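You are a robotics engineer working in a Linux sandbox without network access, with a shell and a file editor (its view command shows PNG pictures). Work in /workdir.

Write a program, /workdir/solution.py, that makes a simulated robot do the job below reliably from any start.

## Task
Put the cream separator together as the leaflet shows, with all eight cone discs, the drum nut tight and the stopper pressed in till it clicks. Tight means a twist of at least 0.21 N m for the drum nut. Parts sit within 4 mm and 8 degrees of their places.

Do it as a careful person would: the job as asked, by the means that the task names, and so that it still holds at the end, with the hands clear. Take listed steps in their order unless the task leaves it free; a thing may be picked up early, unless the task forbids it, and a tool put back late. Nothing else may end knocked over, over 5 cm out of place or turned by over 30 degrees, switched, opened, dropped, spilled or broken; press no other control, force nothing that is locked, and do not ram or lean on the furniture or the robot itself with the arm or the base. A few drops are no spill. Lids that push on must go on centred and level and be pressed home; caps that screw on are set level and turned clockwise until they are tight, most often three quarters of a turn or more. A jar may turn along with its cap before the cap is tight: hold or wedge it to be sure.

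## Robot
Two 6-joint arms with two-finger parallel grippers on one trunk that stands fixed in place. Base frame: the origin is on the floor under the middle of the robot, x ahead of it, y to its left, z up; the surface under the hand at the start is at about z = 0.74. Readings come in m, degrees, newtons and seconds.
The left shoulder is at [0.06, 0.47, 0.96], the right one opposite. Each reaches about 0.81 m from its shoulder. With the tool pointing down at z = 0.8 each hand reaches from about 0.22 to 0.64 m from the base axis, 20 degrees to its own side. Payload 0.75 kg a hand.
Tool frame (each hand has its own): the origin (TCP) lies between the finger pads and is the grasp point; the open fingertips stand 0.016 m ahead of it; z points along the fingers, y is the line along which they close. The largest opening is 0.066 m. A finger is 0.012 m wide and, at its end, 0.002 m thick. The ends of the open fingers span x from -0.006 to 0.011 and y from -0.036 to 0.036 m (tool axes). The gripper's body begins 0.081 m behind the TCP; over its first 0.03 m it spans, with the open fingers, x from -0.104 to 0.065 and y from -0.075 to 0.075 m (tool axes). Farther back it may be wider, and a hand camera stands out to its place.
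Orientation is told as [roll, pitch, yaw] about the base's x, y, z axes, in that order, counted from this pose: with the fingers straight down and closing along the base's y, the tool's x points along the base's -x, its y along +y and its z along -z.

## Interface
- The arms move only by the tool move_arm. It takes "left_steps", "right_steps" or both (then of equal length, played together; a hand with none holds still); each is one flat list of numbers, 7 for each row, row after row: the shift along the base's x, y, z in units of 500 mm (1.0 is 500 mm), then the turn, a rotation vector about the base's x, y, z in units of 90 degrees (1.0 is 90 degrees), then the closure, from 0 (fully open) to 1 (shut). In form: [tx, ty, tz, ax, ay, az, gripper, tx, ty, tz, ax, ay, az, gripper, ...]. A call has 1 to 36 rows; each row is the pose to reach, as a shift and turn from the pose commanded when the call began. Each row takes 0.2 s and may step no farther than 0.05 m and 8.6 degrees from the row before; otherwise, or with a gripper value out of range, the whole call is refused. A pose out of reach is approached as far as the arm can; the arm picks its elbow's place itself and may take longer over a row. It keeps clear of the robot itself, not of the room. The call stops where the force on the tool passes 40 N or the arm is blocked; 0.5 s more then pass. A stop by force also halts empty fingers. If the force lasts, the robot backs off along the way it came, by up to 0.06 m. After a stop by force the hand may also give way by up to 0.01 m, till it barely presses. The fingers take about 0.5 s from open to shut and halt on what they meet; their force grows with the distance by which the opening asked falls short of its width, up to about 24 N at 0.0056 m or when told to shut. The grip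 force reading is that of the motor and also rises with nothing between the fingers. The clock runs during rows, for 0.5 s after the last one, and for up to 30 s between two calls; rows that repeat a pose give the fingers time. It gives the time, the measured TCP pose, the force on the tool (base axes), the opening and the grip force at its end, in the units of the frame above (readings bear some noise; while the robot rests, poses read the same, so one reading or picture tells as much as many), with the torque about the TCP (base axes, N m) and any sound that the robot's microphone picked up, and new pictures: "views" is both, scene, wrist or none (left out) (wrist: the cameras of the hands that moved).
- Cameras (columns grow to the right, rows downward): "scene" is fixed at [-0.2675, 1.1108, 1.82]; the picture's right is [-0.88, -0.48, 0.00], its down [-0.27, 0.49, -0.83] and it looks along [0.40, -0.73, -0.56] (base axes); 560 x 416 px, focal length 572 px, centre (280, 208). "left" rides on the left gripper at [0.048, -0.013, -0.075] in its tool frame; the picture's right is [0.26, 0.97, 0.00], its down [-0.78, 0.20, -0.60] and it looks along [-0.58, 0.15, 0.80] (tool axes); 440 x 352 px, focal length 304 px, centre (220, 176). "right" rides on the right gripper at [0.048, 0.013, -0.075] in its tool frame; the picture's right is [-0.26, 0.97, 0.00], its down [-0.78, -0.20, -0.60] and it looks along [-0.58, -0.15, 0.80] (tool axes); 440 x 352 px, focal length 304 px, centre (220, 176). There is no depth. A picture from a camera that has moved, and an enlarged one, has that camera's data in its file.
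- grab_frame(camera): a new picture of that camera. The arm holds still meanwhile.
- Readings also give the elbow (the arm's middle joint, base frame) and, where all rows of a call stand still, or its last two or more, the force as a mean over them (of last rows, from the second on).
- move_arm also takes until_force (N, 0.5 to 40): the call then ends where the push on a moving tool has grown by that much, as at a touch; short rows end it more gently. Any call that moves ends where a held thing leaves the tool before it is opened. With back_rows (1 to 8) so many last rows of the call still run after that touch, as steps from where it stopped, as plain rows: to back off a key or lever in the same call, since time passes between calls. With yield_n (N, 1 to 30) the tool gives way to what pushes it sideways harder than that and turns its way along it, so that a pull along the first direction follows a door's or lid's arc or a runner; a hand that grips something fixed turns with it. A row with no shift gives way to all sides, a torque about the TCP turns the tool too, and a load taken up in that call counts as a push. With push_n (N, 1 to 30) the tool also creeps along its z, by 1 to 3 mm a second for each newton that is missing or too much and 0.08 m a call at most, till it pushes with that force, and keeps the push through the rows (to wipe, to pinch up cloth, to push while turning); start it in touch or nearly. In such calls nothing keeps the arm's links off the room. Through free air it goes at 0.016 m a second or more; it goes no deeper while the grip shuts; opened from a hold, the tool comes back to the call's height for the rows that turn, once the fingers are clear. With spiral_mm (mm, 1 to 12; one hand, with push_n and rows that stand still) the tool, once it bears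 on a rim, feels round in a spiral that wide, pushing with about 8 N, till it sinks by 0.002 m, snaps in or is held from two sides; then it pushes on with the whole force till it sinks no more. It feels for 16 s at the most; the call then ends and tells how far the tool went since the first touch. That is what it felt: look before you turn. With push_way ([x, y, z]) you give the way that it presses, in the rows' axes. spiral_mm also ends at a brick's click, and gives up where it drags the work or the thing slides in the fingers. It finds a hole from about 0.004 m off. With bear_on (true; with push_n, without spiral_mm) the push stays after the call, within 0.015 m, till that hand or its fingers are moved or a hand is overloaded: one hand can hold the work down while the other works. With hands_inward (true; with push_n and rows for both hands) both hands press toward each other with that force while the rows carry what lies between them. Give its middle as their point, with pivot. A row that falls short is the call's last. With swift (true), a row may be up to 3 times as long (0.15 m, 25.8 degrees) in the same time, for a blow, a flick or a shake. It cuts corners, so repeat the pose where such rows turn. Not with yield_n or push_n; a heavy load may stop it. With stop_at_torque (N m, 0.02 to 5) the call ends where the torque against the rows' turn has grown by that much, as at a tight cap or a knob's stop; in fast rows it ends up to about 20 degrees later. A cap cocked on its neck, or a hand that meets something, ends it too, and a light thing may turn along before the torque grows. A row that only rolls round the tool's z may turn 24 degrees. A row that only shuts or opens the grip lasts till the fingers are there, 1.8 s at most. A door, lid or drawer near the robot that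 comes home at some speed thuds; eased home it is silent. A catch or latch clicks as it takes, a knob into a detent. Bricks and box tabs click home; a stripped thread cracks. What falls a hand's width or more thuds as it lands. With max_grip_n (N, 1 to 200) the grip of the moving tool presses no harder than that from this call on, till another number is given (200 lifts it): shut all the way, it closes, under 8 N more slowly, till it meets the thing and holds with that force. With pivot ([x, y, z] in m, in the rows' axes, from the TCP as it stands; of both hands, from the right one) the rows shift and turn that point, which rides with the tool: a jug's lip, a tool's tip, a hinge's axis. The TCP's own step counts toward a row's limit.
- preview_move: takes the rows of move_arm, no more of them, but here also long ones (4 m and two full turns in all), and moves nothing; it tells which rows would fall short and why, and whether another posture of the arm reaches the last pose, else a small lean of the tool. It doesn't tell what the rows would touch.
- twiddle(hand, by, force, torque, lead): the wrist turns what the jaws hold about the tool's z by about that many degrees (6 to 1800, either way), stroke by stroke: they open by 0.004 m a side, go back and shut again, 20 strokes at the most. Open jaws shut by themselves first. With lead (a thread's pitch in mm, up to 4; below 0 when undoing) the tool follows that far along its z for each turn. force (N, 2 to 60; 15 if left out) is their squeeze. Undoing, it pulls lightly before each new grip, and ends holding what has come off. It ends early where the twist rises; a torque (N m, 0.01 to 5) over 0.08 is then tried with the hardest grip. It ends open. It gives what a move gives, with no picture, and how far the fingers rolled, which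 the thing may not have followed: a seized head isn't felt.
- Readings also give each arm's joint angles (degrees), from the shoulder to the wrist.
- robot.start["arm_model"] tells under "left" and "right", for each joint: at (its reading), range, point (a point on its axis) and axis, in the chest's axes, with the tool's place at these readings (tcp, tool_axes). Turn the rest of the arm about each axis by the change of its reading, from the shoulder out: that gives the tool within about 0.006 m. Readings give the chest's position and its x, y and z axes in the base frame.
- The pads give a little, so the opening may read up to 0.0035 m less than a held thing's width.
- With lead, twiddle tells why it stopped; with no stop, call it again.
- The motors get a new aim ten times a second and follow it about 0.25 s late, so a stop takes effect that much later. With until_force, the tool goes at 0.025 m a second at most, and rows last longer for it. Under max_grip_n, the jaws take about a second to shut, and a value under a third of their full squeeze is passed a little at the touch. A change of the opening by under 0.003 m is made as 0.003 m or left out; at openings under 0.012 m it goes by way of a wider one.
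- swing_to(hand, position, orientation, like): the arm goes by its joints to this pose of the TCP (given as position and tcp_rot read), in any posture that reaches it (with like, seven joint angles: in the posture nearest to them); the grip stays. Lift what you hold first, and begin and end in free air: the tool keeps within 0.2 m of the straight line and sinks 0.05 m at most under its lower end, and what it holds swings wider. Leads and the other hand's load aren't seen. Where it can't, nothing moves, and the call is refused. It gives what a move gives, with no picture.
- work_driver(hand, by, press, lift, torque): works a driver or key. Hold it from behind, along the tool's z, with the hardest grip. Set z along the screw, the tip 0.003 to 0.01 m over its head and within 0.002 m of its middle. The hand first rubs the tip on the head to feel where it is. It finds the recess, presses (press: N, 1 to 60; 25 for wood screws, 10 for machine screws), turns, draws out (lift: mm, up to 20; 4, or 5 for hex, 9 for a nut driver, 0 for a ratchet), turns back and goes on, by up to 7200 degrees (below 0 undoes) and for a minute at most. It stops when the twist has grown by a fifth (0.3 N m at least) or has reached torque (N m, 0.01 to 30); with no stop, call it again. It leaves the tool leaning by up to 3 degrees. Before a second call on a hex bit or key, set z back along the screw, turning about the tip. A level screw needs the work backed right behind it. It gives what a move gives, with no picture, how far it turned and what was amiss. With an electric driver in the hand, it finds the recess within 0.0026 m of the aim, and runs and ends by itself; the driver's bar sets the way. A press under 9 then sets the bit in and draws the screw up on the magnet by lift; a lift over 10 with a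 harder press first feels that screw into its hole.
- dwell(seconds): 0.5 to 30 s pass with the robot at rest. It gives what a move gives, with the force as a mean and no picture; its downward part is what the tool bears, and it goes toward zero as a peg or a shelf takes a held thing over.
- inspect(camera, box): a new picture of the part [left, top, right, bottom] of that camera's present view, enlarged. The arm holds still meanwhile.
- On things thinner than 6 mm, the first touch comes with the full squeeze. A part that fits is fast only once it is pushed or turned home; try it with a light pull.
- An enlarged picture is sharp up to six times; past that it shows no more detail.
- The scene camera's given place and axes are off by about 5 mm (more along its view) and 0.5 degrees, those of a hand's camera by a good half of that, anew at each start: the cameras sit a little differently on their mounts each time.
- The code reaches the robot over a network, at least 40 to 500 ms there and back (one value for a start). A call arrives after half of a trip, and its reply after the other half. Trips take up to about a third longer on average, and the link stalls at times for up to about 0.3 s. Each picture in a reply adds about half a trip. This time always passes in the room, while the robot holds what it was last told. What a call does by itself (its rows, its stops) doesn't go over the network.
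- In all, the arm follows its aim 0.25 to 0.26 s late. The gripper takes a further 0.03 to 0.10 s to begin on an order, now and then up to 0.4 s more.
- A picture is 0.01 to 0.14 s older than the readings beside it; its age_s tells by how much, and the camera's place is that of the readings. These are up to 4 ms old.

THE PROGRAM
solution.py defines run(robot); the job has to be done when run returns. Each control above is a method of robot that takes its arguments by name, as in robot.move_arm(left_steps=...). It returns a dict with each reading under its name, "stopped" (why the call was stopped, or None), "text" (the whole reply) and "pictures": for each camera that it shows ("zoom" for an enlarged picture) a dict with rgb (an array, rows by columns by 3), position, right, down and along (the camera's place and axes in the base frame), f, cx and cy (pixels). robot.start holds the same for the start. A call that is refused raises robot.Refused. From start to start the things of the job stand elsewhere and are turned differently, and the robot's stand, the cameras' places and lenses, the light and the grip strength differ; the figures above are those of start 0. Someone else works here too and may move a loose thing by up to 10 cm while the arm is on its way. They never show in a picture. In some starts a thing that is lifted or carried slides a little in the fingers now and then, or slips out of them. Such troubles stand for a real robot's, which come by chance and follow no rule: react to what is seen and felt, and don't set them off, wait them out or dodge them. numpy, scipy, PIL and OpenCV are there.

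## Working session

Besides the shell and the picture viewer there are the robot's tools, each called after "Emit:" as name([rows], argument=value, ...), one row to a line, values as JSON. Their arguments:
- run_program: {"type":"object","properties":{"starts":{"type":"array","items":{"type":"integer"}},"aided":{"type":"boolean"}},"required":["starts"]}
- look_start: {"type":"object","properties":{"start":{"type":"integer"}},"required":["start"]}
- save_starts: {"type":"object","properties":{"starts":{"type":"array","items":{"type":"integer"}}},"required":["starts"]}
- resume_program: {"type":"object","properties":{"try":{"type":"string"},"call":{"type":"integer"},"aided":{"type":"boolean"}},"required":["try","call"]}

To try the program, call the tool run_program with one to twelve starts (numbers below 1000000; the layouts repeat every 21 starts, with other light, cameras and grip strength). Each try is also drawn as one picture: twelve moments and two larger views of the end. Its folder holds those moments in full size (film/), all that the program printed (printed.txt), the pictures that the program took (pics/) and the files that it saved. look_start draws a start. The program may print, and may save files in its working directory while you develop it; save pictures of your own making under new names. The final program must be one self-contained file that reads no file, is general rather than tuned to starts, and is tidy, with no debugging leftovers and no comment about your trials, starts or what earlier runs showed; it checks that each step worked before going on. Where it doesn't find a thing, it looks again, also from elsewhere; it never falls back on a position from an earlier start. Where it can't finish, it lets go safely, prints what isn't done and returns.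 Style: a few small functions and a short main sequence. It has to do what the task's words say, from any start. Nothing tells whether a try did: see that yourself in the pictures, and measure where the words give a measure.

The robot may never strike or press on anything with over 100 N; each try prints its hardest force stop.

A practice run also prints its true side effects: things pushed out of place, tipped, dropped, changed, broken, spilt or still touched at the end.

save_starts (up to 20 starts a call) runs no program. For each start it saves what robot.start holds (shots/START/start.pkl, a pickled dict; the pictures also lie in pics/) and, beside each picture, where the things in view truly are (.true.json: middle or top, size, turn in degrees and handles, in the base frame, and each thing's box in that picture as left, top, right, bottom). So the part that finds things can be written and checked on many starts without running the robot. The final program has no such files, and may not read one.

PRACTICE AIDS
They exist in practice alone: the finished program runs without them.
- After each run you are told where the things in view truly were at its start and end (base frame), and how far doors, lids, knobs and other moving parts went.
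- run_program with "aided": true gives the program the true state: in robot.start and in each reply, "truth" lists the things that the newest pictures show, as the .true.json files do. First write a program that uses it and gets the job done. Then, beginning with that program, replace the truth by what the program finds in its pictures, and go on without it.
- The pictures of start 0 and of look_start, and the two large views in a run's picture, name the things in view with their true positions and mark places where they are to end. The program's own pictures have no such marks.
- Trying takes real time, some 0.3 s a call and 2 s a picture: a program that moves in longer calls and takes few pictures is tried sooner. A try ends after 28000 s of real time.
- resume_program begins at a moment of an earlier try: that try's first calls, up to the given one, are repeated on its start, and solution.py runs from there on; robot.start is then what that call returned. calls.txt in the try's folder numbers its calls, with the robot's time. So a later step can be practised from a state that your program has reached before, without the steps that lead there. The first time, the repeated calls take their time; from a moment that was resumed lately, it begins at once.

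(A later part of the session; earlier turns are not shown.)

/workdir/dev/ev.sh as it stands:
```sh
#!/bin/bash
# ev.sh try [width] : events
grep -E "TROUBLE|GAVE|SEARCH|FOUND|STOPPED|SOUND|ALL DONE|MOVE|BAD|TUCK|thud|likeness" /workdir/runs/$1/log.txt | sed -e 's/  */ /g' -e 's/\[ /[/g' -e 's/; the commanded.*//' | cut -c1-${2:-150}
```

```bash
cd /workdir; cat src/d_parts.py; for s in 0 5 7; do dev/ev.sh 056_start$s 160 | grep -E "drop|landed|GAVE|TROUBLE"; echo; done
```

```text
# ---------------------------------------------------------------- the parts

@dataclass(eq=False)
class Kind:
    """A turned part. Lengths are in mm from the middle of its foot."""
    profile: list       # (radius, height) from the foot over the top inwards
    rims: list = ()     # the corners of the profile that show best from above
    paint: tuple = ()   # a place (radius, height) and the range of hue, saturation and brightness there
    grip: tuple = ()    # where the pads go (radius, height), how far over their tips, and the width there
    rest: float = 0     # height of the foot over the table where it is kept
    stand: str = None   # what it is kept on
    rods: list = ()     # straight edges and pipes: (start, end, radius)
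    topples: bool = False
    flare: float = 0    # by how much its wall leans out where the pads go
    boxy: bool = False  # whether only its rims are round
    wobble: tuple = (3, 4, 2)   # by how many degrees it may turn in the fingers, about the tool's axes

    def __post_init__(self):
        self.profile, self.grip, self.rest = np.array(self.profile) * MM, np.array(self.grip) * MM, self.rest * MM
        self.shell = np.vstack([self.profile[1::-1] - [MM, 0], self.profile])
        self.rods = [(np.array(a) * MM, np.array(b) * MM, radius * MM) for a, b, radius in self.rods]
        self.radius, self.height = self.profile.max(axis=0)
        slopes = unit(np.diff(self.profile, axis=0))
        sharp = np.concatenate([[True], (slopes[1:] * slopes[:-1]).sum(axis=1) < 0.87, [True]])
        self.corners = self.profile[self.rims if self.boxy else sharp & (self.profile[:, 0] > MM)]
        self.skin = surface(self.profile, self.rods)
        outside = self.profile[:max(self.profile[:, 0].argmax(), 1) + 1] + [BERTH, 0]
        below = [(a - drop * Z, b - drop * Z + BERTH * X, radius + BERTH) for a, b, radius in self.rods for drop in (0, 0.04, 0.08)]
        self.berth = surface(outside, below) if self.topples else self.skin[:0]
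        self.tall = len(self.grip) > 0 and self.grip[0] == 0 and self.height > 1.2 * self.radius
        self.slender = self.tall and self.height > 5 * self.radius

    def fallen(self):
        """Its pose as it lies on the longest edge of its hull, with its middle over the origin."""
        hull = self.profile[ConvexHull(self.profile).vertices]
        low, high = max(((a, b) for a, b in zip(hull, np.roll(hull, -1, axis=0)) if b[1] > a[1]),
                        key=lambda edge: edge[1][1] - edge[0][1])
        rotation = turn(bearing(high - low) * Y)
        return frame(-rotation[0, 2] * self.height / 2 * X - (rotation[2, ::2] @ low) * Z, rotation)


TIP, PAD, BERTH = 15.5 * MM, 3.5 * MM, 12 * MM


def surface(profile, rods):
    """Points all over a turned surface and its rods."""
    rings = [ring for a, b in zip(profile, profile[1:]) for ring in np.linspace(a, b, int(np.linalg.norm(b - a) / (9 * MM)) + 2)]
    return np.vstack([circle(radius, height, int(900 * radius) + 3) for radius, height in rings]
                     + [dotted(a, b, 24)[0] + radius * side for a, b, radius in rods for side in (Y, Z, -Y)])


def pinch(kind):
    """Where the pads hold a part, in the tool's frame."""
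    return np.array([PAD, 0, TIP - kind.grip[2]])


def circle(radius, height, count):
    angles = np.arange(count) * 2 * np.pi / count
    return np.column_stack([radius * np.cos(angles), radius * np.sin(angles), np.full(count, height)])


def dotted(start, end, most=12):
    count = int(np.clip(np.linalg.norm(end - start) / (3 * MM), 1, most))
    return start + np.outer((np.arange(count) + 0.5) / count, end - start), np.tile((end - start) / count, (count, 1))


def line(points, radius=0):
    return [(a, b, radius) for a, b in zip(points, points[1:])]


def oblong(length, width, height):
    return line([(x * length / 2, y * width / 2, height) for x, y in ((1, 1), (-1, 1), (-1, -1), (1, -1), (1, 1))])


RED, ORANGE = ((-20, 18), (0.5, 1), (0.1, 1)), ((15, 42), (0.5, 1), (0.4, 1))
YELLOW, BLUE = ((36, 64), (0.45, 1), (0.2, 1)), ((-160, -115), (0.35, 1), (0.1, 1))
PALE, BLACK = ((-180, 180), (0, 0.3), (0.3, 1)), ((-180, 180), (0, 1), (0, 0.35))
BY_WALL = (3, 4, 6)
CRANK = line([(50, 0, 78), (85, 0, 78)], 12.6) + line([(83, 0, 19), (135, 0, 19)], 8.3)

KINDS = {
    "housing": Kind([(58, 12), (47, 21), (47, 86), (57, 100), (57, 114), (48, 114), (48, 124), (45.7, 124),
                     (45.7, 105), (18.2, 105), (18.2, 110), (0, 110)], [4, 6, 7], (52, 114, RED),
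                    rods=oblong(139, 159, 9) + CRANK),
    "bowl": Kind([(54, 0), (54, 10), (77.3, 30), (84, 45), (87.3, 60), (89.6, 78), (92, 86.3), (87.4, 88.5), (85, 60),
                  (81, 44), (73, 30), (60, 20), (40, 14), (11.5, 12), (11.5, 29.7), (8, 29.7)], [6, 7],
                 (89.5, 88.3, PALE), grip=(88, 76, 12, 5.7), topples=True, flare=8 * DEG, wobble=BY_WALL),
    "skim milk spout": Kind([(54, 0), (54, 72), (49.7, 72), (49.7, 79), (46.6, 79), (46.6, 69), (51, 69), (51, 60.5),
                             (24.7, 69.2), (24.7, 66.2)], [1, 4, 8], (51, 72, PALE), grip=(50.3, 71, 6, 7.5),
                            rods=line([(56, 0, 59.4), (100, 0, 52), (122, 0, 34)], 7), topples=True, wobble=BY_WALL),
    "cream spout": Kind([(54, 0), (54, 25.7), (49.7, 25.7), (49.7, 32.7), (46.6, 32.7), (46.6, 22.8), (51, 22.8), (51, 11),
                         (20.8, 19.7), (20.8, 16.7)], [1, 4, 8], (51, 25.7, YELLOW), grip=(50.3, 24.5, 6, 7.5),
                        rods=line([(56, 0, 17.2), (85, 0, 15.2), (103, 0, 9.2)], 7), topples=True, wobble=BY_WALL),
    "float chamber": Kind([(54, 0), (54, 33.8), (49.7, 33.8), (49.7, 40.6), (46.6, 40.6), (46.6, 30.8), (51, 30.8),
                           (51, 12.1), (33.3, 12.1), (33.3, 17.5), (31.1, 17.5), (31.1, 12.1), (2.5, 12.1)], [1, 4, 9],
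                          (20, 12.1, PALE), grip=(50.3, 32, 8, 7.5), topples=True, wobble=BY_WALL),
    "drum base": Kind([(39, 0), (39, 19), (36.6, 19), (36.6, 8), (17.7, 8), (10.1, 21), (6.9, 21), (6.9, 94), (5.9, 95),
                       (4.7, 95), (4.7, 60)], [1, 2, 4, 9], (26, 8, PALE), grip=(0, 75, 12, 13.8)),
    "drum hood": Kind([(34.5, 0), (34.5, 37.1), (18.8, 56), (18.8, 75), (7.7, 75), (7.7, 72)], [1, 3, 4],
                      (13, 75, PALE), grip=(0, 67, 8, 37.6)),
    "cone disc": Kind([(29, 0), (29, 1.6), (15, 17.5), (11.5, 17.5), (11.5, 16)], [1, 3], (22, 9.6, PALE),
                      grip=(0, 0.8, 6, 58), rest=22, stand="peg"),
    "disc carrier": Kind([(29, 0), (29, 1.6), (15, 17.5), (9.9, 17.5), (9.9, 57), (8.9, 58), (7.4, 58), (7.4, 30)],
                         [1, 4, 6], (22, 9.6, PALE), grip=(0, 44, 12, 19.8)),
    "necked disc": Kind([(29, 0), (29, 1.6), (14, 17.4), (14, 37.8), (11.5, 37.8), (11.5, 17)], [1, 3, 4],
                        (22, 9, BLUE), grip=(0, 30, 8, 28)),
    "sealing ring": Kind([(35, 0), (35, 4), (31, 4), (31, 0)], [1, 2], (33, 4, RED), grip=(33, 2, 3, 4),
                         rest=12, stand="bar", wobble=BY_WALL),
    "float": Kind([(27, 0), (27, 17), (0, 18)], [1], (15, 18, ORANGE), grip=(0, 13, 5, 54)),
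    "stopper": Kind([(5.9, 0), (5.9, 83), (11.7, 83), (11.7, 100), (0, 100)], [3], (5, 100, BLACK),
                    grip=(0, 95, 8, 23.4), rest=4.7, stand="block", wobble=(0.4, 4, 0.4)),
    "drum nut": Kind([(15.6, 0), (15.6, 11.4), (7, 11.4), (7, 0)], [1, 2], (11, 11.4, YELLOW), grip=(0, 8.7, 4, 31.2)),
    "peg": Kind([(13.6, 12), (13.6, 38), (9.4, 38), (9.4, 42.4), (0, 42.4)], [1]),
    "block": Kind([(25, 0), (25, 35), (6.8, 35)], [2], rods=oblong(50, 50, 35), boxy=True),
    "bar": Kind([(1, 11), (1, 12)], rods=oblong(90, 24, 12)),
}


def hidden(points, eye, profile):
    """Which points a turned surface hides from the eye."""
    ray, length = unit(eye - points), np.linalg.norm(eye - points, axis=1, keepdims=True)
    (radius, height), (widening, rise) = profile[:-1].T, np.diff(profile, axis=0).T
    rise = np.where(np.abs(rise) < 1e-6, 1e-6, rise)
    wall, slope = radius + widening / rise * (points[:, 2:] - height), widening / rise * ray[:, 2:]
    a = (ray[:, :2] ** 2).sum(axis=1, keepdims=True) - slope ** 2 + 1e-12
    b = (points[:, :2] * ray[:, :2]).sum(axis=1, keepdims=True) - wall * slope
    root = b * b - a * ((points[:, :2] ** 2).sum(axis=1, keepdims=True) - wall ** 2)
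    hit = np.zeros(len(points), bool)
    for sign in (1, -1):
        way = (sign * np.sqrt(np.abs(root)) - b) / a
        part = (points[:, 2:] + way * ray[:, 2:] - height) / rise
        hit |= ((root > 0) & (way > 0.6 * MM) & (way < length) & (part >= 0) & (part <= 1)).any(axis=1)
    return hit


def turned_edges(kind, eye):
    """Points on the rims and the silhouette, each with the step along its edge."""
    edges = []
    for radius, height in kind.corners:
        points = circle(radius, height, int(250 * np.sqrt(radius) * np.clip(0.22 / np.linalg.norm(eye - height * Z), 1, 1.7)))
        edges.append((points, np.cross(Z, points) * 2 * np.pi / len(points)))
    for (r0, z0), (r1, z1) in () if kind.boxy else zip(kind.profile, kind.profile[1:]):
        cosine = (r0 + (r1 - r0) * (eye[2] - z0) / (z1 - z0)) / np.hypot(*eye[:2]) if abs(z1 - z0) > 3 * MM else 1
        for sign in (1, -1) if abs(cosine) < 0.95 else ():
            side = heading(bearing(eye) + sign * np.arccos(cosine))
            edges.append(dotted(r0 * side + z0 * Z, r1 * side + z1 * Z))
    return edges


def rod_edges(rods, eye):
    edges = []
    for start, end, radius in rods:
        side = radius * unit(np.cross(end - start, eye - start))
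        edges += [dotted(start + sign * side, end + sign * side) for sign in ((1, -1) if radius else (1,))]
    return edges


class Thing:
    """A part and what is known of its pose, which is told in the tool's frame while an arm holds it."""

    def __init__(self, name, pose, belief):
        self.name, self.kind, self.belief = name, KINDS.get(name), belief
        self.slots, self.base, self.holder, self.stand = belief.add(np.zeros(6)), pose, None, None
        self.rods, self.missed = [], False

    def suppose(self, pose, shift, spin=(0.2, 0.2, 5), holder=None):
        """Starts afresh from a guess that may be off by shift (mm) and spin (degrees)."""
        self.base, self.holder = pose, holder
        self.belief.forget(self.slots, np.concatenate([np.multiply(shift, MM), np.multiply(spin, DEG)]))

    def play(self, shift, spin):
        """The changes of its pose, one in each column, if it shifts (mm) and spins (degrees) where it is held."""
        changes = np.diag(np.concatenate([np.multiply(shift, MM), np.multiply(spin, DEG)]))
        if self.holder:
            changes[:3] += np.cross(changes[3:].T, self.local()[:3, 3] - pinch(self.kind)).T
        return changes

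    def doubt(self, shift, spin=(0, 0, 0)):
        """Allows for its having moved by shift (mm) and spin (degrees)."""
        changes = self.play(shift, spin)
        self.belief.cov[np.ix_(self.slots, self.slots)] += changes @ changes.T

    def local(self):
        change = self.belief.mean[self.slots]
        return nudged(self.base, change[:3], change[3:])

    def pose(self):
        return self.holder.tool() @ self.local() if self.holder else self.local()

    def place(self):
        return self.pose()[:3, 3]

    def middle(self):
        return apply(self.pose(), 0.6 * self.kind.height * Z)

    def yaw(self):
        return bearing(self.pose()[:3, 0])

    def level(self):
        """The height of its foot over the table."""
        return self.place()[2] - TABLE

    def lean(self):
        return np.arccos(min(self.pose()[2, 2], 1))

    def highest(self):
        """The level of the highest point of its foot."""
        return self.level() + self.kind.profile[0, 0] * np.sin(self.lean())

    def stance(self):
        """Its pose, but for its turn about its own axis."""
        return frame(self.place(), turn(self.lean() * unit(np.cross(Z, self.pose()[:3, 2]))))

    def jacobian(self):
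        if self.holder:
            return self.holder.jacobian(self.place(), self.slots)
        return np.eye(len(self.belief.mean))[self.slots]

    def skin(self):
        return apply(self.pose(), self.kind.skin)

    def edges(self, eye):
        return (turned_edges(self.kind, eye) if self.kind else []) + rod_edges(self.rods, eye)

    def hides(self, points, eye):
        back = inverse(self.pose())
        points, eye = apply(back, points), apply(back, eye)
        ray, middle = unit(eye - points), self.kind.height / 2 * Z
        near = np.linalg.norm(np.cross(middle - points, ray), axis=1) < np.hypot(self.kind.radius, middle[2])
        if near.any():
            near[near] = hidden(points[near], eye, self.kind.shell)
        return near

[61] MOVE drop drum base 8 [0.255, -0.2, 0.91]
[63] TROUBLE dropped
[68] MOVE landed drum base [0.254, -0.2, 0.787] tilt 0
[117] MOVE drop sealing ring 6 [0.361, -0.295, 0.899]
[119] TROUBLE dropped
[124] MOVE landed sealing ring [0.359, -0.295, 0.749] tilt 11
[213] MOVE drop disc carrier 5 [0.429, -0.065, 0.878]
[215] TROUBLE dropped
[220] MOVE landed disc carrier [0.429, -0.063, 0.769] tilt 0
[289] MOVE drop cone disc 2 [0.253, -0.08, 0.843]
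[291] TROUBLE dropped
[296] MOVE landed cone disc [0.251, -0.085, 0.775] tilt 35
[366] MOVE drop necked disc 3 [0.617, -0.011, 0.832]
[368] TROUBLE dropped
[373] MOVE landed necked disc [0.615, -0.01, 0.759] tilt 0
[432] MOVE drop drum hood 3 [0.458, 0.074, 0.763]
[434] TROUBLE dropped
[439] MOVE landed drum hood [0.445, 0.087, 0.777] tilt 0
[516] MOVE drop drum nut 2 [0.585, -0.157, 0.799]
[518] TROUBLE dropped
[523] MOVE landed drum nut [0.584, -0.157, 0.746] tilt 0

[63] MOVE drop drum base 8 [0.332, -0.156, 0.91]
[65] TROUBLE dropped
[70] MOVE landed drum base [0.333, -0.157, 0.787] tilt 0
[117] MOVE drop sealing ring 6 [0.334, -0.26, 0.904]
[119] TROUBLE dropped
[124] MOVE landed sealing ring [0.335, -0.262, 0.749] tilt 11
[213] MOVE drop disc carrier 5 [0.629, -0.033, 0.875]
[215] TROUBLE dropped
[220] MOVE landed disc carrier [0.646, -0.05, 0.769] tilt 0
[293] MOVE drop cone disc 2 [0.309, -0.005, 0.841]
[295] TROUBLE dropped
[300] MOVE landed cone disc [0.312, 0.002, 0.773] tilt 34
[376] MOVE drop necked disc 3 [0.612, 0.08, 0.818]
[378] TROUBLE dropped
[383] MOVE landed necked disc [0.614, 0.08, 0.759] tilt 0
[475] MOVE drop drum hood 3 [0.527, 0.244, 0.81]
[477] TROUBLE dropped
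[482] MOVE landed drum hood [0.53, 0.244, 0.777] tilt 0
[580] MOVE drop drum nut 2 [0.591, -0.312, 0.793]
[582] TROUBLE dropped

[63] MOVE drop drum base 8 [0.254, -0.197, 0.912]
[65] TROUBLE dropped
[70] MOVE landed drum base [0.243, -0.169, 0.787] tilt 0
[133] MOVE drop sealing ring 6 [0.325, -0.322, 0.912]
[135] TROUBLE dropped
[140] MOVE landed sealing ring [0.333, -0.33, 0.749] tilt 11
[206] MOVE drop disc carrier 5 [0.655, -0.298, 0.88]
[208] TROUBLE dropped
[213] MOVE landed disc carrier [0.657, -0.294, 0.769] tilt 0
[222] TROUBLE the disc carrier is not where it was
[226] MOVE landed disc carrier [0.657, -0.294, 0.769] tilt 0
[307] MOVE drop cone disc 2 [0.266, -0.038, 0.842]
[309] TROUBLE dropped
[314] MOVE landed cone disc [0.266, -0.04, 0.775] tilt 37
[492] MOVE drop necked disc 3 [0.449, 0.258, 0.826]
[494] TROUBLE dropped
[499] MOVE landed necked disc [0.451, 0.261, 0.759] tilt 0
[603] MOVE drop drum hood 3 [0.456, -0.074, 0.826]
[605] TROUBLE dropped
[610] MOVE landed drum hood [0.459, -0.073, 0.777] tilt 0
[687] MOVE drop drum nut 2 [0.614, 0.03, 0.788]
[689] TROUBLE dropped
[694] MOVE landed drum nut [0.617, 0.032, 0.746] tilt 0
```

```bash
cd /workdir; cat src/*.py > solution.py; python3 -m pyflakes solution.py 2>/dev/null; python3 -c "import solution" && wc -l solution.py; cp solution.py /tmp/final_candidate2.py; cat src/e_vision.py
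```

```text
2058 solution.py

# ---------------------------------------------------------------- seeing

NEARBY = np.array([[0, 0], [1.5, 0], [-1.5, 0], [0, 1.5], [0, -1.5]])


def finger_section(gap, side, height):
    """The corners of a finger's cross-section at this height over its tip, in the tool's frame."""
    inner, outer = gap / 2, gap / 2 + 2.5 * MM + 0.425 * height
    return np.array([[x, side * y, 15.5 * MM - height] for y in (inner, outer)
                     for x in (8.4 * MM + 0.205 * height, -1.3 * MM - 0.356 * height)])


def solid(corners):
    """A convex body: its corners and the planes that bound it."""
    return corners, np.unique(ConvexHull(corners).equations.round(6), axis=0)


@functools.cache
def fingers(gap):
    return [solid(np.vstack([finger_section(gap, side, height * MM) for height in span]))
            for span in ((0, 12), (12, 50, 72), (72, 92)) for side in (1, -1)]


def blocked(points, eye, planes, margin=1.3 * MM):
    """Which points a convex body hides from the eye."""
    slope = (points - eye) @ planes[:, :3].T + 1e-12
    way = (margin - planes[:, 3] - planes[:, :3] @ eye) / slope
    return np.where(slope < 0, way, 0).max(axis=1, initial=0) < np.where(slope > 0, way, 1).min(axis=1, initial=1)


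def finger_rods(gap, side):
    near, far = np.array([8.43, side * 2.49, 15.5]), np.array([-1.26, side * 0.13, 15.5])
    up_near, up_far, across = np.array([0.205, side * 0.425, -1]), np.array([-0.356, side * 0.097, -1]), 9.69 * X
    lines = ((near + 1.5 * up_near, near + 22 * up_near), (far + 0.15 * across, far + 0.85 * across),
             (far + 2 * up_far, far + 30 * up_far))
    return [(a * MM + side * gap / 2 * Y, b * MM + side * gap / 2 * Y, 0) for a, b in lines]


def sample(image, pixels):
    pixels = pixels.astype(np.float32).reshape(len(pixels), -1, 2)
    return cv2.remap(image, pixels[..., 0], pixels[..., 1], cv2.INTER_LINEAR, borderMode=cv2.BORDER_REPLICATE)


def edge_field(image):
    """Edge direction as the doubled angle, of a length that nears 1 on clear edges."""
    dx, dy = cv2.Sobel(image, -1, 1, 0, scale=1 / 8), cv2.Sobel(image, -1, 0, 1, scale=1 / 8)
    field = np.dstack([(dx * dx - dy * dy).sum(axis=2), 2 * (dx * dy).sum(axis=2)])
    return field / (np.linalg.norm(field, axis=2, keepdims=True) + 40)


class View:
    """A hand camera's picture, with the arm's readings."""

    def __init__(self, arm, picture):
        self.arm, self.joints, self.rgb = arm, arm.joints, picture["rgb"]
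        self.focal, self.centre = picture["f"], np.array([picture["cx"], picture["cy"]]) - 0.5
        self.image = cv2.GaussianBlur(16 * np.sqrt(self.rgb.astype(np.float32)), (0, 0), 0.7)
        self.field = edge_field(self.image)
        self.fingers, self.free = fingers(round(arm.gap, 3))[:4], np.zeros(self.rgb.shape[:2], np.uint8)
        self.free[3:-3, 3:-3] = 1
        for corners, _ in self.fingers:
            hull = cv2.convexHull(self.project(corners, arm.camera_in_tool()).astype(np.int32))
            cv2.fillConvexPoly(self.free, hull, 0)
            cv2.polylines(self.free, [hull], True, 0, int(self.focal / 30))

    def camera(self):
        return self.arm.tool(self.joints) @ self.arm.camera_in_tool()

    def project(self, points, camera):
        seen = apply(inverse(camera), points)
        return self.centre + self.focal * seen[:, :2] / np.maximum(seen[:, 2:], 1e-3)

    def jacobian(self, point):
        """How a frame that rides with the camera at this point moves with the state."""
        result = self.arm.jacobian(point, self.arm.mount, self.joints)
        lever = point - self.camera()[:3, 3]
        result[:3, self.arm.mount] += np.cross(result[3:, self.arm.mount].T, lever).T
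        return result

    def faces(self, thing):
        """Whether any of a thing can be in the picture."""
        camera = self.camera()
        points = apply(inverse(camera) @ thing.pose(), thing.kind.skin[::7])
        return np.any(np.all(self.focal * np.abs(points[:, :2]) < points[:, 2:] * self.centre, axis=1))

    def shows(self, points, others):
        camera = self.camera()
        shown = np.all(np.abs(self.project(points, camera) - self.centre) < self.centre - 3, axis=1)
        in_tool = apply(inverse(self.arm.tool(self.joints)), points)
        for _, planes in self.fingers:
            shown &= ~blocked(in_tool, self.arm.camera_in_tool()[:3, 3], planes)
        for other in others:
            if other and other.kind and shown.any():
                shown[shown] = ~other.hides(points[shown], camera[:3, 3])
        return shown

    def outline(self, thing, others, edges=None):
        """The visible points of a thing's edges and their steps, in the room's frame."""
        pose = thing.pose()
        edges = (edges or thing.edges)(apply(inverse(pose), self.camera()[:3, 3]))
        points, steps = (np.vstack(column) for column in zip(*edges))
        points, steps = apply(pose, points), steps @ pose[:3, :3].T
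        shown = self.shows(points, {thing, *others})
        return points[shown], steps[shown]

    def normals(self, points, steps, camera):
        """Pixels, the edges' normals there, and the length in pixels that each point stands for."""
        pixels = self.project(points, camera)
        along = (self.project(points + 0.01 * steps, camera) - pixels) * 100
        return pixels, unit(along)[:, ::-1] * [1, -1], np.linalg.norm(along, axis=1)

    def agreement(self, pixels, normals, field=None):
        """How well the picture's edges run along these, for each point and each of its places."""
        field = sample(self.field if field is None else field, pixels)
        return field[..., 0] * (normals[:, :1] ** 2 - normals[:, 1:] ** 2) + field[..., 1] * 2 * normals.prod(1)[:, None]

    def nearest_edges(self, pixels, normals, reach):
        """Signed distance along each normal to the likeliest edge, and whether there is one."""
        offsets = np.arange(-reach - 1, reach + 1.01, 0.5)
        line = pixels[:, None] + offsets[:, None] * normals[:, None]
        aside = 1.2 * normals[:, None, ::-1] * [1, -1]
        colours = sum(sample(self.image, line + sign * aside) for sign in (-1, 0, 1)) / 3
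        slope, offsets = np.linalg.norm(colours[:, 2:] - colours[:, :-2], axis=2), offsets[2:-2]
        before, here, after = slope[:, :-2], slope[:, 1:-1], slope[:, 2:]
        merit = ((here >= after) & (here > before)) * np.minimum(here, 25) * np.exp(-1.4 * (offsets / reach) ** 2)
        best = np.arange(len(pixels)), merit.argmax(axis=1)
        between = 0.25 * (before - after)[best] / np.minimum((before - 2 * here + after)[best], -1e-6)
        return offsets[best[1]] + between.clip(-0.5, 0.5), (here[best] > 5) & (merit[best] > 0)

    def painted(self, thing, others):
        """The share of a thing's sample places that have its colour."""
        radius, height, ranges = thing.kind.paint
        points = apply(thing.pose(), circle(radius * MM, (height + 0.2) * MM, 24))
        points = points[self.shows(points, {thing, *others})]
        if not len(points):
            return 0.5
        colours = sample(self.rgb, self.project(points, self.camera())).astype(np.float32) / 255
        colours = cv2.cvtColor(colours, cv2.COLOR_RGB2HSV)[:, 0]
        colours[:, 0] = wrap(colours[:, 0], 360)
        low, high = np.transpose(ranges)
        return np.all((colours >= low) & (colours <= high), axis=1).mean()


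class Fit:
    """A thing's outline drawn onto the edges of a view, from where it is believed to be or where a guess ended.

    Its support tells how much of the outline found an edge.
    """

    def __init__(self, view, thing, others, guess=None):
        view.arm.visit(view.joints)
        self.view, self.thing, self.camera, self.start, self.origin = view, thing, view.camera(), thing.pose(), thing.place()
        self.support, self.size, self.surprise, self.change = 0.0, 0.0, 0.0, np.zeros(6)
        if guess:
            back, end = self.start @ inverse(guess.start), guess.end()
            self.points, self.steps = apply(back, guess.points), guess.steps @ back[:3, :3].T
            self.change = np.concatenate([end[:3, 3] - self.origin, turn_between(self.start, end)])
        else:
            self.points, self.steps = view.outline(thing, others)
        if len(self.points) < 16:
            return
        self.jacobian = thing.jacobian() - view.jacobian(self.origin)
        sight = self.points.mean(axis=0) - self.camera[:3, 3]
        noise = np.diag([(0.1 * MM) ** 2 + 0.0006 ** 2 * (sight @ sight)] * 3 + [(0.3 * DEG) ** 2] * 3)
        noise[:3, :3] += np.outer(sight, sight) * 0.003 ** 2
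        self.prior = self.jacobian @ thing.belief.cov @ self.jacobian.T + noise
        self.size = np.minimum(view.normals(self.points, self.steps, self.camera)[2], 4).sum()
        if not guess:
            self.slide()
        for reach in (2, 2, 2, 2) if guess else (5, 3, 3, 2, 2):
            pixels, normals, weights, slopes = self.linearised()
            gaps, found = view.nearest_edges(pixels, normals, reach)
            self.improve(slopes, gaps, weights * found / (1 + (gaps / (0.3 * reach)) ** 2) ** 2, 0.3 * reach)
        self.support = np.average(view.agreement(pixels, normals)[:, 0] * found / (1 + gaps ** 4), weights=weights)
        self.surprise = self.change @ np.linalg.solve(self.prior, self.change)

    def linearised(self):
        spin = turn(self.change[3:])
        levers = (self.points - self.origin) @ spin.T
        points = self.origin + self.change[:3] + levers
        pixels, normals, lengths = self.view.normals(points, self.steps @ spin.T, self.camera)
        seen = apply(inverse(self.camera), points)
        slopes = np.column_stack([normals, -(normals * seen[:, :2]).sum(axis=1) / seen[:, 2]])
        slopes = self.view.focal / seen[:, 2:] * slopes @ self.camera[:3, :3].T
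        return pixels, normals, np.minimum(lengths / 4, 1), np.hstack([slopes, np.cross(levers, slopes)])

    def slide(self):
        """Shifts the outline as a whole to where it agrees best with the picture."""
        pixels, normals, weights, slopes = self.linearised()
        doubt = np.sqrt(np.einsum("ij,jk,ik->i", slopes, self.prior, slopes).max())
        reach = np.clip(3 * doubt, 3, 45)
        shifts = np.array(list(itertools.product(np.linspace(-reach, reach, 2 * int(reach / 1.3) + 1), repeat=2)))
        merit = weights @ self.view.agreement(pixels[:, None] + shifts, normals)
        merit *= 1 - 0.15 * (shifts ** 2).sum(axis=1) / reach ** 2
        self.improve(slopes, normals @ shifts[merit.argmax()], weights, 1.5)

    def improve(self, slopes, gaps, weights, scatter):
        weighted, firmness = slopes.T * weights / scatter ** 2, np.linalg.inv(self.prior)
        self.posterior = np.linalg.inv(weighted @ slopes + firmness)
        self.change = self.change + self.posterior @ (weighted @ gaps - firmness @ self.change)

    def end(self):
        return nudged(self.start, self.change[:3], self.change[3:])

    def clarity(self):
        return self.support * self.size / (self.size + 100)

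    def good(self, least=0.4):
        return self.support > least and self.surprise < 40

    def accept(self):
        self.thing.belief.update(self.jacobian, self.prior, self.change, self.posterior)


SCATTER = np.random.default_rng(0).standard_normal((3000, 6)) * np.linspace(0, 1.5, 3000)[:, None] ** 0.5


def seek(view, thing, others, shift, spin, count=10):
    """The best fit of a thing in a view, among those from poses about so far off (mm and degrees)."""
    def merit(index):
        thing.base = nudged(base, changes[index, :3], changes[index, 3:])
        fit = Fit(view, thing, others)
        thing.base = nudged(thing.base, axes.T @ fit.change[:3], axes.T @ fit.change[3:])
        fit = Fit(view, thing, others)
        likeness = fit.clarity() * (0.5 + 0.5 * view.painted(thing, others))
        thing.base = base
        return likeness * (1 - 0.004 * SCATTER[index] @ SCATTER[index]), index, fit

    base, changes, camera = thing.base, SCATTER @ thing.play(shift, spin).T, view.camera()
    axes = thing.holder.tool()[:3, :3] if thing.holder else np.eye(3)
    points, steps = (column[::2] for column in view.outline(thing, others))
    if len(points) < 8:
        return Fit(view, thing, others)
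    _, normals, lengths = view.normals(points, steps, camera)
    spins = Rotation.from_rotvec(changes[:, 3:] @ axes.T).as_matrix()
    moved = thing.place() + changes[:, :3] @ axes.T + np.einsum("kij,nj->nki", spins, points - thing.place())
    pixels = view.project(moved.reshape(-1, 3), camera).reshape(len(points), -1, 2)
    scores = np.minimum(lengths, 4) @ view.agreement(pixels, normals, cv2.GaussianBlur(view.field, (0, 0), 2))
    chosen = [0]
    for index in np.argsort(-scores)[:200]:
        if len(chosen) < count and np.abs(pixels[:, chosen] - pixels[:, [index]]).mean(axis=(0, 2)).min() > 2:
            chosen.append(index)
    return max(map(merit, chosen))[2]


@functools.cache
def peaks(view, kind, foot, count=20, cell=2 * MM):
    """Upright poses in which the picture shows this kind's rims, each with its score."""
    camera = view.camera()
    size = 400
    corner = camera[:2, 3] + 0.25 * camera[:2, 2] - size * cell / 2
    score = np.zeros((size, size), np.float32)
    for radius, height in kind.profile[kind.rims]:
        plane = camera[:3, :3].T @ np.column_stack([cell * X, cell * Y, [*corner, foot + height] - camera[:3, 3]])
        lens = np.array([[view.focal, 0, view.centre[0]], [0, view.focal, view.centre[1]], Z]) @ plane
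        image, free = (cv2.warpPerspective(layer, lens, (size, size), flags=cv2.INTER_LINEAR | cv2.WARP_INVERSE_MAP)
                       for layer in (view.image, view.free))
        field = edge_field(image) * free[..., None]
        span = int(radius / cell) + 2
        dy, dx = np.mgrid[-span:span + 1, -span:span + 1]
        ring, angle = np.clip(1.2 - np.abs(np.hypot(dx, dy) - radius / cell), 0, 1), 2 * np.arctan2(dy, dx)
        for layer, wave in ((field[..., 0], np.cos(angle)), (field[..., 1], np.sin(angle))):
            score += cv2.filter2D(layer, -1, ring * wave / ring.sum() / len(kind.rims))
    rows, columns = np.nonzero((score == cv2.dilate(score, np.ones((9, 9)))) & (score > 0.15))
    best = np.argsort(-score[rows, columns])[:count]
    return [(score[rows[i], columns[i]], frame([*corner + cell * np.array([columns[i], rows[i]]), foot])) for i in best]


def grid(xs, ys, z):
    return np.array(list(itertools.product(xs, ys, [z])))


@functools.cache
def sprawls(view, name):
    """Poses in which the picture shows a part lying on its side, each with its score."""
    thing, camera, found = Thing(name, np.eye(4), Filter()), view.camera(), []
    field, fallen = cv2.GaussianBlur(view.field * view.free[..., None], (0, 0), 1.5), thing.kind.fallen()
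    shifts = grid(*[np.arange(-24, 25, 3) * MM] * 2, 0)
    spots = grid(np.arange(0.22, 0.8, 0.05), np.arange(-0.95, 0.46, 0.05), TABLE)
    spots = spots[view.shows(spots, ()) & (np.linalg.norm(spots - camera[:3, 3], axis=1) < 0.5)]
    for spot, yaw in itertools.product(spots, np.arange(0, 360, 10) * DEG):
        thing.base = frame(spot, turn(yaw * Z)) @ fallen
        points, steps = (column[::2] for column in view.outline(thing, ()))
        if len(points) > 10:
            _, normals, lengths = view.normals(points, steps, camera)
            pixels = view.project((points[:, None] + shifts).reshape(-1, 3), camera).reshape(len(points), -1, 2)
            scores = lengths @ view.agreement(pixels, normals, field) / (lengths.sum() + 50)
            found.append((scores.max(), nudged(thing.base, shifts[scores.argmax()])))
    return sorted(found, key=lambda guess: -guess[0])[:60]
```

Emit:
run_program(starts=[83,84,85,86,87])

```text
start 83: the program ran to its end; ended at 2447 s after 1146 calls; force stops 0; side effects: none; picture: runs/057_start83/film.png
truly, at the start (base frame, m): drum base middle [0.431, 0.157, 0.787], turned 150.0 degrees; sealing ring middle [0.212, -0.08, 0.754], turned -102.0 degrees; disc carrier middle [0.536, 0.401, 0.769], turned 115.0 degrees; cone disc middle [0.229, 0.447, 0.771], turned -92.0 degrees; cone disc middle [0.226, 0.361, 0.771], turned -92.0 degrees; cone disc middle [0.223, 0.275, 0.771], turned -92.0 degrees; cone disc middle [0.219, 0.189, 0.771], turned -92.0 degrees; cone disc middle [0.315, 0.444, 0.771], turned -92.0 degrees; cone disc middle [0.312, 0.358, 0.771], turned -92.0 degrees; cone disc middle [0.308, 0.272, 0.771], turned -92.0 degrees; cone disc middle [0.305, 0.186, 0.771], turned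 -92.0 degrees; necked top disc middle [0.415, 0.475, 0.759], turned 35.0 degrees; drum hood middle [0.418, 0.356, 0.777], turned -7.0 degrees; skim milk spout middle [0.252, -0.271, 0.779], turned -86.0 degrees; cream spout middle [0.407, -0.192, 0.756], turned 111.0 degrees; float chamber middle [0.317, -0.464, 0.76], turned 36.0 degrees
truly, at the end (base frame, m): skim milk spout middle [0.401, 0.03, 0.893], turned 125.0 degrees; cream spout middle [0.406, -0.022, 0.942], turned -124.0 degrees; float chamber middle [0.421, -0.001, 0.972], turned -13.0 degrees; milk tank middle [0.42, 0.0, 1.031], turned 155.0 degrees; tank stopper middle [0.42, 0.0, 1.05], turned -121.0 degrees; drying board middle [0.267, 0.317, 0.762], turned -92.0 degrees
the necked disc is not where it was

start 84: the program ran to its end; ended at 1983 s after 1073 calls; force stops 0; side effects: none; picture: runs/057_start84/film.png
truly, at the start (base frame, m): drum base middle [0.257, -0.197, 0.787], turned -101.0 degrees; sealing ring middle [0.329, -0.301, 0.754], turned -83.0 degrees; disc carrier middle [0.436, -0.054, 0.769], turned -20.0 degrees; cone disc middle [0.239, 0.172, 0.771], turned -88.0 degrees; cone disc middle [0.243, 0.086, 0.771], turned -88.0 degrees; cone disc middle [0.246, 0.0, 0.771], turned -88.0 degrees; cone disc middle [0.25, -0.086, 0.771], turned -88.0 degrees; cone disc middle [0.325, 0.175, 0.771], turned -88.0 degrees; cone disc middle [0.329, 0.089, 0.771], turned -88.0 degrees; cone disc middle [0.332, 0.003, 0.771], turned -88.0 degrees; cone disc middle [0.336, -0.083, 0.771], turned -88.0 degrees; necked top disc middle [0.615, -0.008, 0.759], turned -7.0 degrees; drum hood middle [0.486, 0.125, 0.777], turned -179.0 degrees; skim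 milk spout middle [0.352, -0.483, 0.779], turned 139.0 degrees; cream spout middle [0.707, -0.306, 0.756], turned 31.0 degrees; float chamber middle [0.38, -0.819, 0.76], turned -28.0 degrees
truly, at the end (base frame, m): drum hood middle [0.473, -0.25, 0.899], turned 152.0 degrees; skim milk spout middle [0.455, -0.219, 0.893], turned 122.0 degrees; cream spout middle [0.46, -0.272, 0.942], turned -124.0 degrees; float chamber middle [0.475, -0.25, 0.972], turned 68.0 degrees; milk float middle [0.476, -0.249, 0.973], turned 144.0 degrees; milk tank middle [0.475, -0.249, 1.031], turned 76.0 degrees; drum nut middle [0.473, -0.25, 0.943], turned -173.0 degrees; tank stopper middle [0.475, -0.249, 1.05], turned 114.0 degrees; seal rest middle [0.329, -0.301, 0.746], turned 7.0 degrees
the drum base is not where it was

start 85: the program ran to its end; ended at 2205 s after 1069 calls; force stops 0; side effects: none; picture: runs/057_start85/film.png
truly, at the start (base frame, m): drum base middle [0.342, -0.226, 0.787], turned 59.0 degrees; sealing ring middle [0.33, -0.401, 0.754], turned -92.0 degrees; disc carrier middle [0.686, -0.342, 0.769], turned -62.0 degrees; cone disc middle [0.323, 0.176, 0.771], turned -97.0 degrees; cone disc middle [0.313, 0.091, 0.771], turned -97.0 degrees; cone disc middle [0.302, 0.006, 0.771], turned -97.0 degrees; cone disc middle [0.408, 0.166, 0.771], turned -97.0 degrees; cone disc middle [0.398, 0.081, 0.771], turned -97.0 degrees; cone disc middle [0.388, -0.004, 0.771], turned -97.0 degrees; cone disc middle [0.378, -0.09, 0.771], turned -97.0 degrees; necked top disc middle [0.504, 0.044, 0.759], turned 164.0 degrees; drum hood middle [0.52, 0.186, 0.777], turned -91.0 degrees; skim milk spout middle [0.352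, -0.569, 0.779], turned -91.0 degrees; cream spout middle [0.486, -0.491, 0.756], turned -83.0 degrees; float chamber middle [0.342, -0.769, 0.76], turned -100.0 degrees; milk float middle [0.53, -0.148, 0.749], turned -85.0 degrees
truly, at the end (base frame, m): drum hood middle [0.522, -0.301, 0.899], turned -135.0 degrees; skim milk spout middle [0.503, -0.271, 0.893], turned 125.0 degrees; cream spout middle [0.509, -0.323, 0.942], turned -125.0 degrees; float chamber middle [0.524, -0.302, 0.972], turned 34.0 degrees; milk float middle [0.525, -0.303, 0.973], turned 132.0 degrees; milk tank middle [0.523, -0.303, 1.031], turned -116.0 degrees; drum nut middle [0.523, -0.3, 0.943], turned 176.0 degrees; tank stopper middle [0.523, -0.303, 1.05], turned -101.0 degrees; seal rest middle [0.329, -0.403, 0.746], turned -2.0 degrees
the cone disc is not where it was

start 86: the program ran to its end; ended at 2099 s after 1096 calls; force stops 0; side effects: none; picture: runs/057_start86/film.png
truly, at the start (base frame, m): drum base middle [0.341, 0.004, 0.787], turned -39.0 degrees; sealing ring middle [0.26, -0.132, 0.754], turned -63.0 degrees; disc carrier middle [0.544, 0.066, 0.769], turned 147.0 degrees; cone disc middle [0.28, 0.397, 0.771], turned -94.0 degrees; cone disc middle [0.275, 0.311, 0.771], turned -94.0 degrees; cone disc middle [0.269, 0.225, 0.771], turned -94.0 degrees; cone disc middle [0.263, 0.139, 0.771], turned -94.0 degrees; cone disc middle [0.366, 0.391, 0.771], turned -94.0 degrees; cone disc middle [0.36, 0.305, 0.771], turned -94.0 degrees; cone disc middle [0.355, 0.219, 0.771], turned -94.0 degrees; cone disc middle [0.349, 0.134, 0.771], turned -94.0 degrees; necked top disc middle [0.501, 0.335, 0.759], turned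 169.0 degrees; drum hood middle [0.478, 0.207, 0.777], turned 137.0 degrees; skim milk spout middle [0.285, -0.318, 0.779], turned -97.0 degrees; cream spout middle [0.476, -0.224, 0.756], turned -102.0 degrees; float chamber middle [0.449, -0.445, 0.76], turned 170.0 degrees
truly, at the end (base frame, m): skim milk spout middle [0.452, -0.019, 0.893], turned 126.0 degrees; cream spout middle [0.458, -0.071, 0.942], turned -123.0 degrees; float chamber middle [0.471, -0.048, 0.972], turned -81.0 degrees; milk float middle [0.472, -0.048, 0.973], turned -28.0 degrees; milk tank middle [0.47, -0.048, 1.031], turned -69.0 degrees; tank stopper middle [0.47, -0.048, 1.05], turned -142.0 degrees; drying board middle [0.315, 0.265, 0.762], turned -94.0 degrees

start 87: the program ran to its end; ended at 2866 s after 1380 calls; force stops 0; side effects: none; picture: runs/057_start87/film.png
truly, at the start (base frame, m): drum base middle [0.323, -0.112, 0.787], turned -78.0 degrees; sealing ring middle [0.333, -0.234, 0.754], turned -93.0 degrees; disc carrier middle [0.525, 0.259, 0.769], turned -107.0 degrees; cone disc middle [0.292, 0.261, 0.771], turned -85.0 degrees; cone disc middle [0.299, 0.175, 0.771], turned -85.0 degrees; cone disc middle [0.306, 0.09, 0.771], turned -85.0 degrees; cone disc middle [0.314, 0.004, 0.771], turned -85.0 degrees; cone disc middle [0.377, 0.268, 0.771], turned -85.0 degrees; cone disc middle [0.385, 0.183, 0.771], turned -85.0 degrees; cone disc middle [0.392, 0.097, 0.771], turned -85.0 degrees; cone disc middle [0.399, 0.011, 0.771], turned -85.0 degrees; necked top disc middle [0.637, 0.168, 0.759], turned -81.0 degrees; drum hood middle [0.523, 0.151, 0.777], turned 21.0 degrees; skim milk spout middle [0.322, -0.395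, 0.779], turned -91.0 degrees; cream spout middle [0.497, -0.309, 0.756], turned 55.0 degrees; float chamber middle [0.47, -0.586, 0.76], turned 156.0 degrees
truly, at the end (base frame, m): skim milk spout middle [0.503, -0.12, 0.893], turned 124.0 degrees; cream spout middle [0.509, -0.171, 0.942], turned -124.0 degrees; float chamber middle [0.524, -0.148, 0.972], turned 133.0 degrees; milk float middle [0.525, -0.149, 0.973], turned -21.0 degrees; milk tank middle [0.525, -0.149, 1.031], turned -174.0 degrees; tank stopper middle [0.525, -0.149, 1.05], turned -94.0 degrees
```

```bash
cd /workdir; ls runs/057_start83; for s in 83 84 85 86 87; do echo == $s; cat runs/057_start$s/printed.txt; done; head -5 runs/057_start83/calls.txt | cut -c1-300; grep -c . runs/057_start83/calls.txt; grep -iE "torque|snap|click" runs/057_start83/calls.txt | cut -c1-200 | tail -20
```

```text
calls.txt
film
film.png
pics
printed.txt
solution.py
== 83
the necked disc is not where it was
== 84
the drum base is not where it was
== 85
the cone disc is not where it was
== 86
== 87
1 2.6 s move_arm
2 6.8 s move_arm
3 8.1 s move_arm
4 10.7 s move_arm
5 12.0 s move_arm
1146
```

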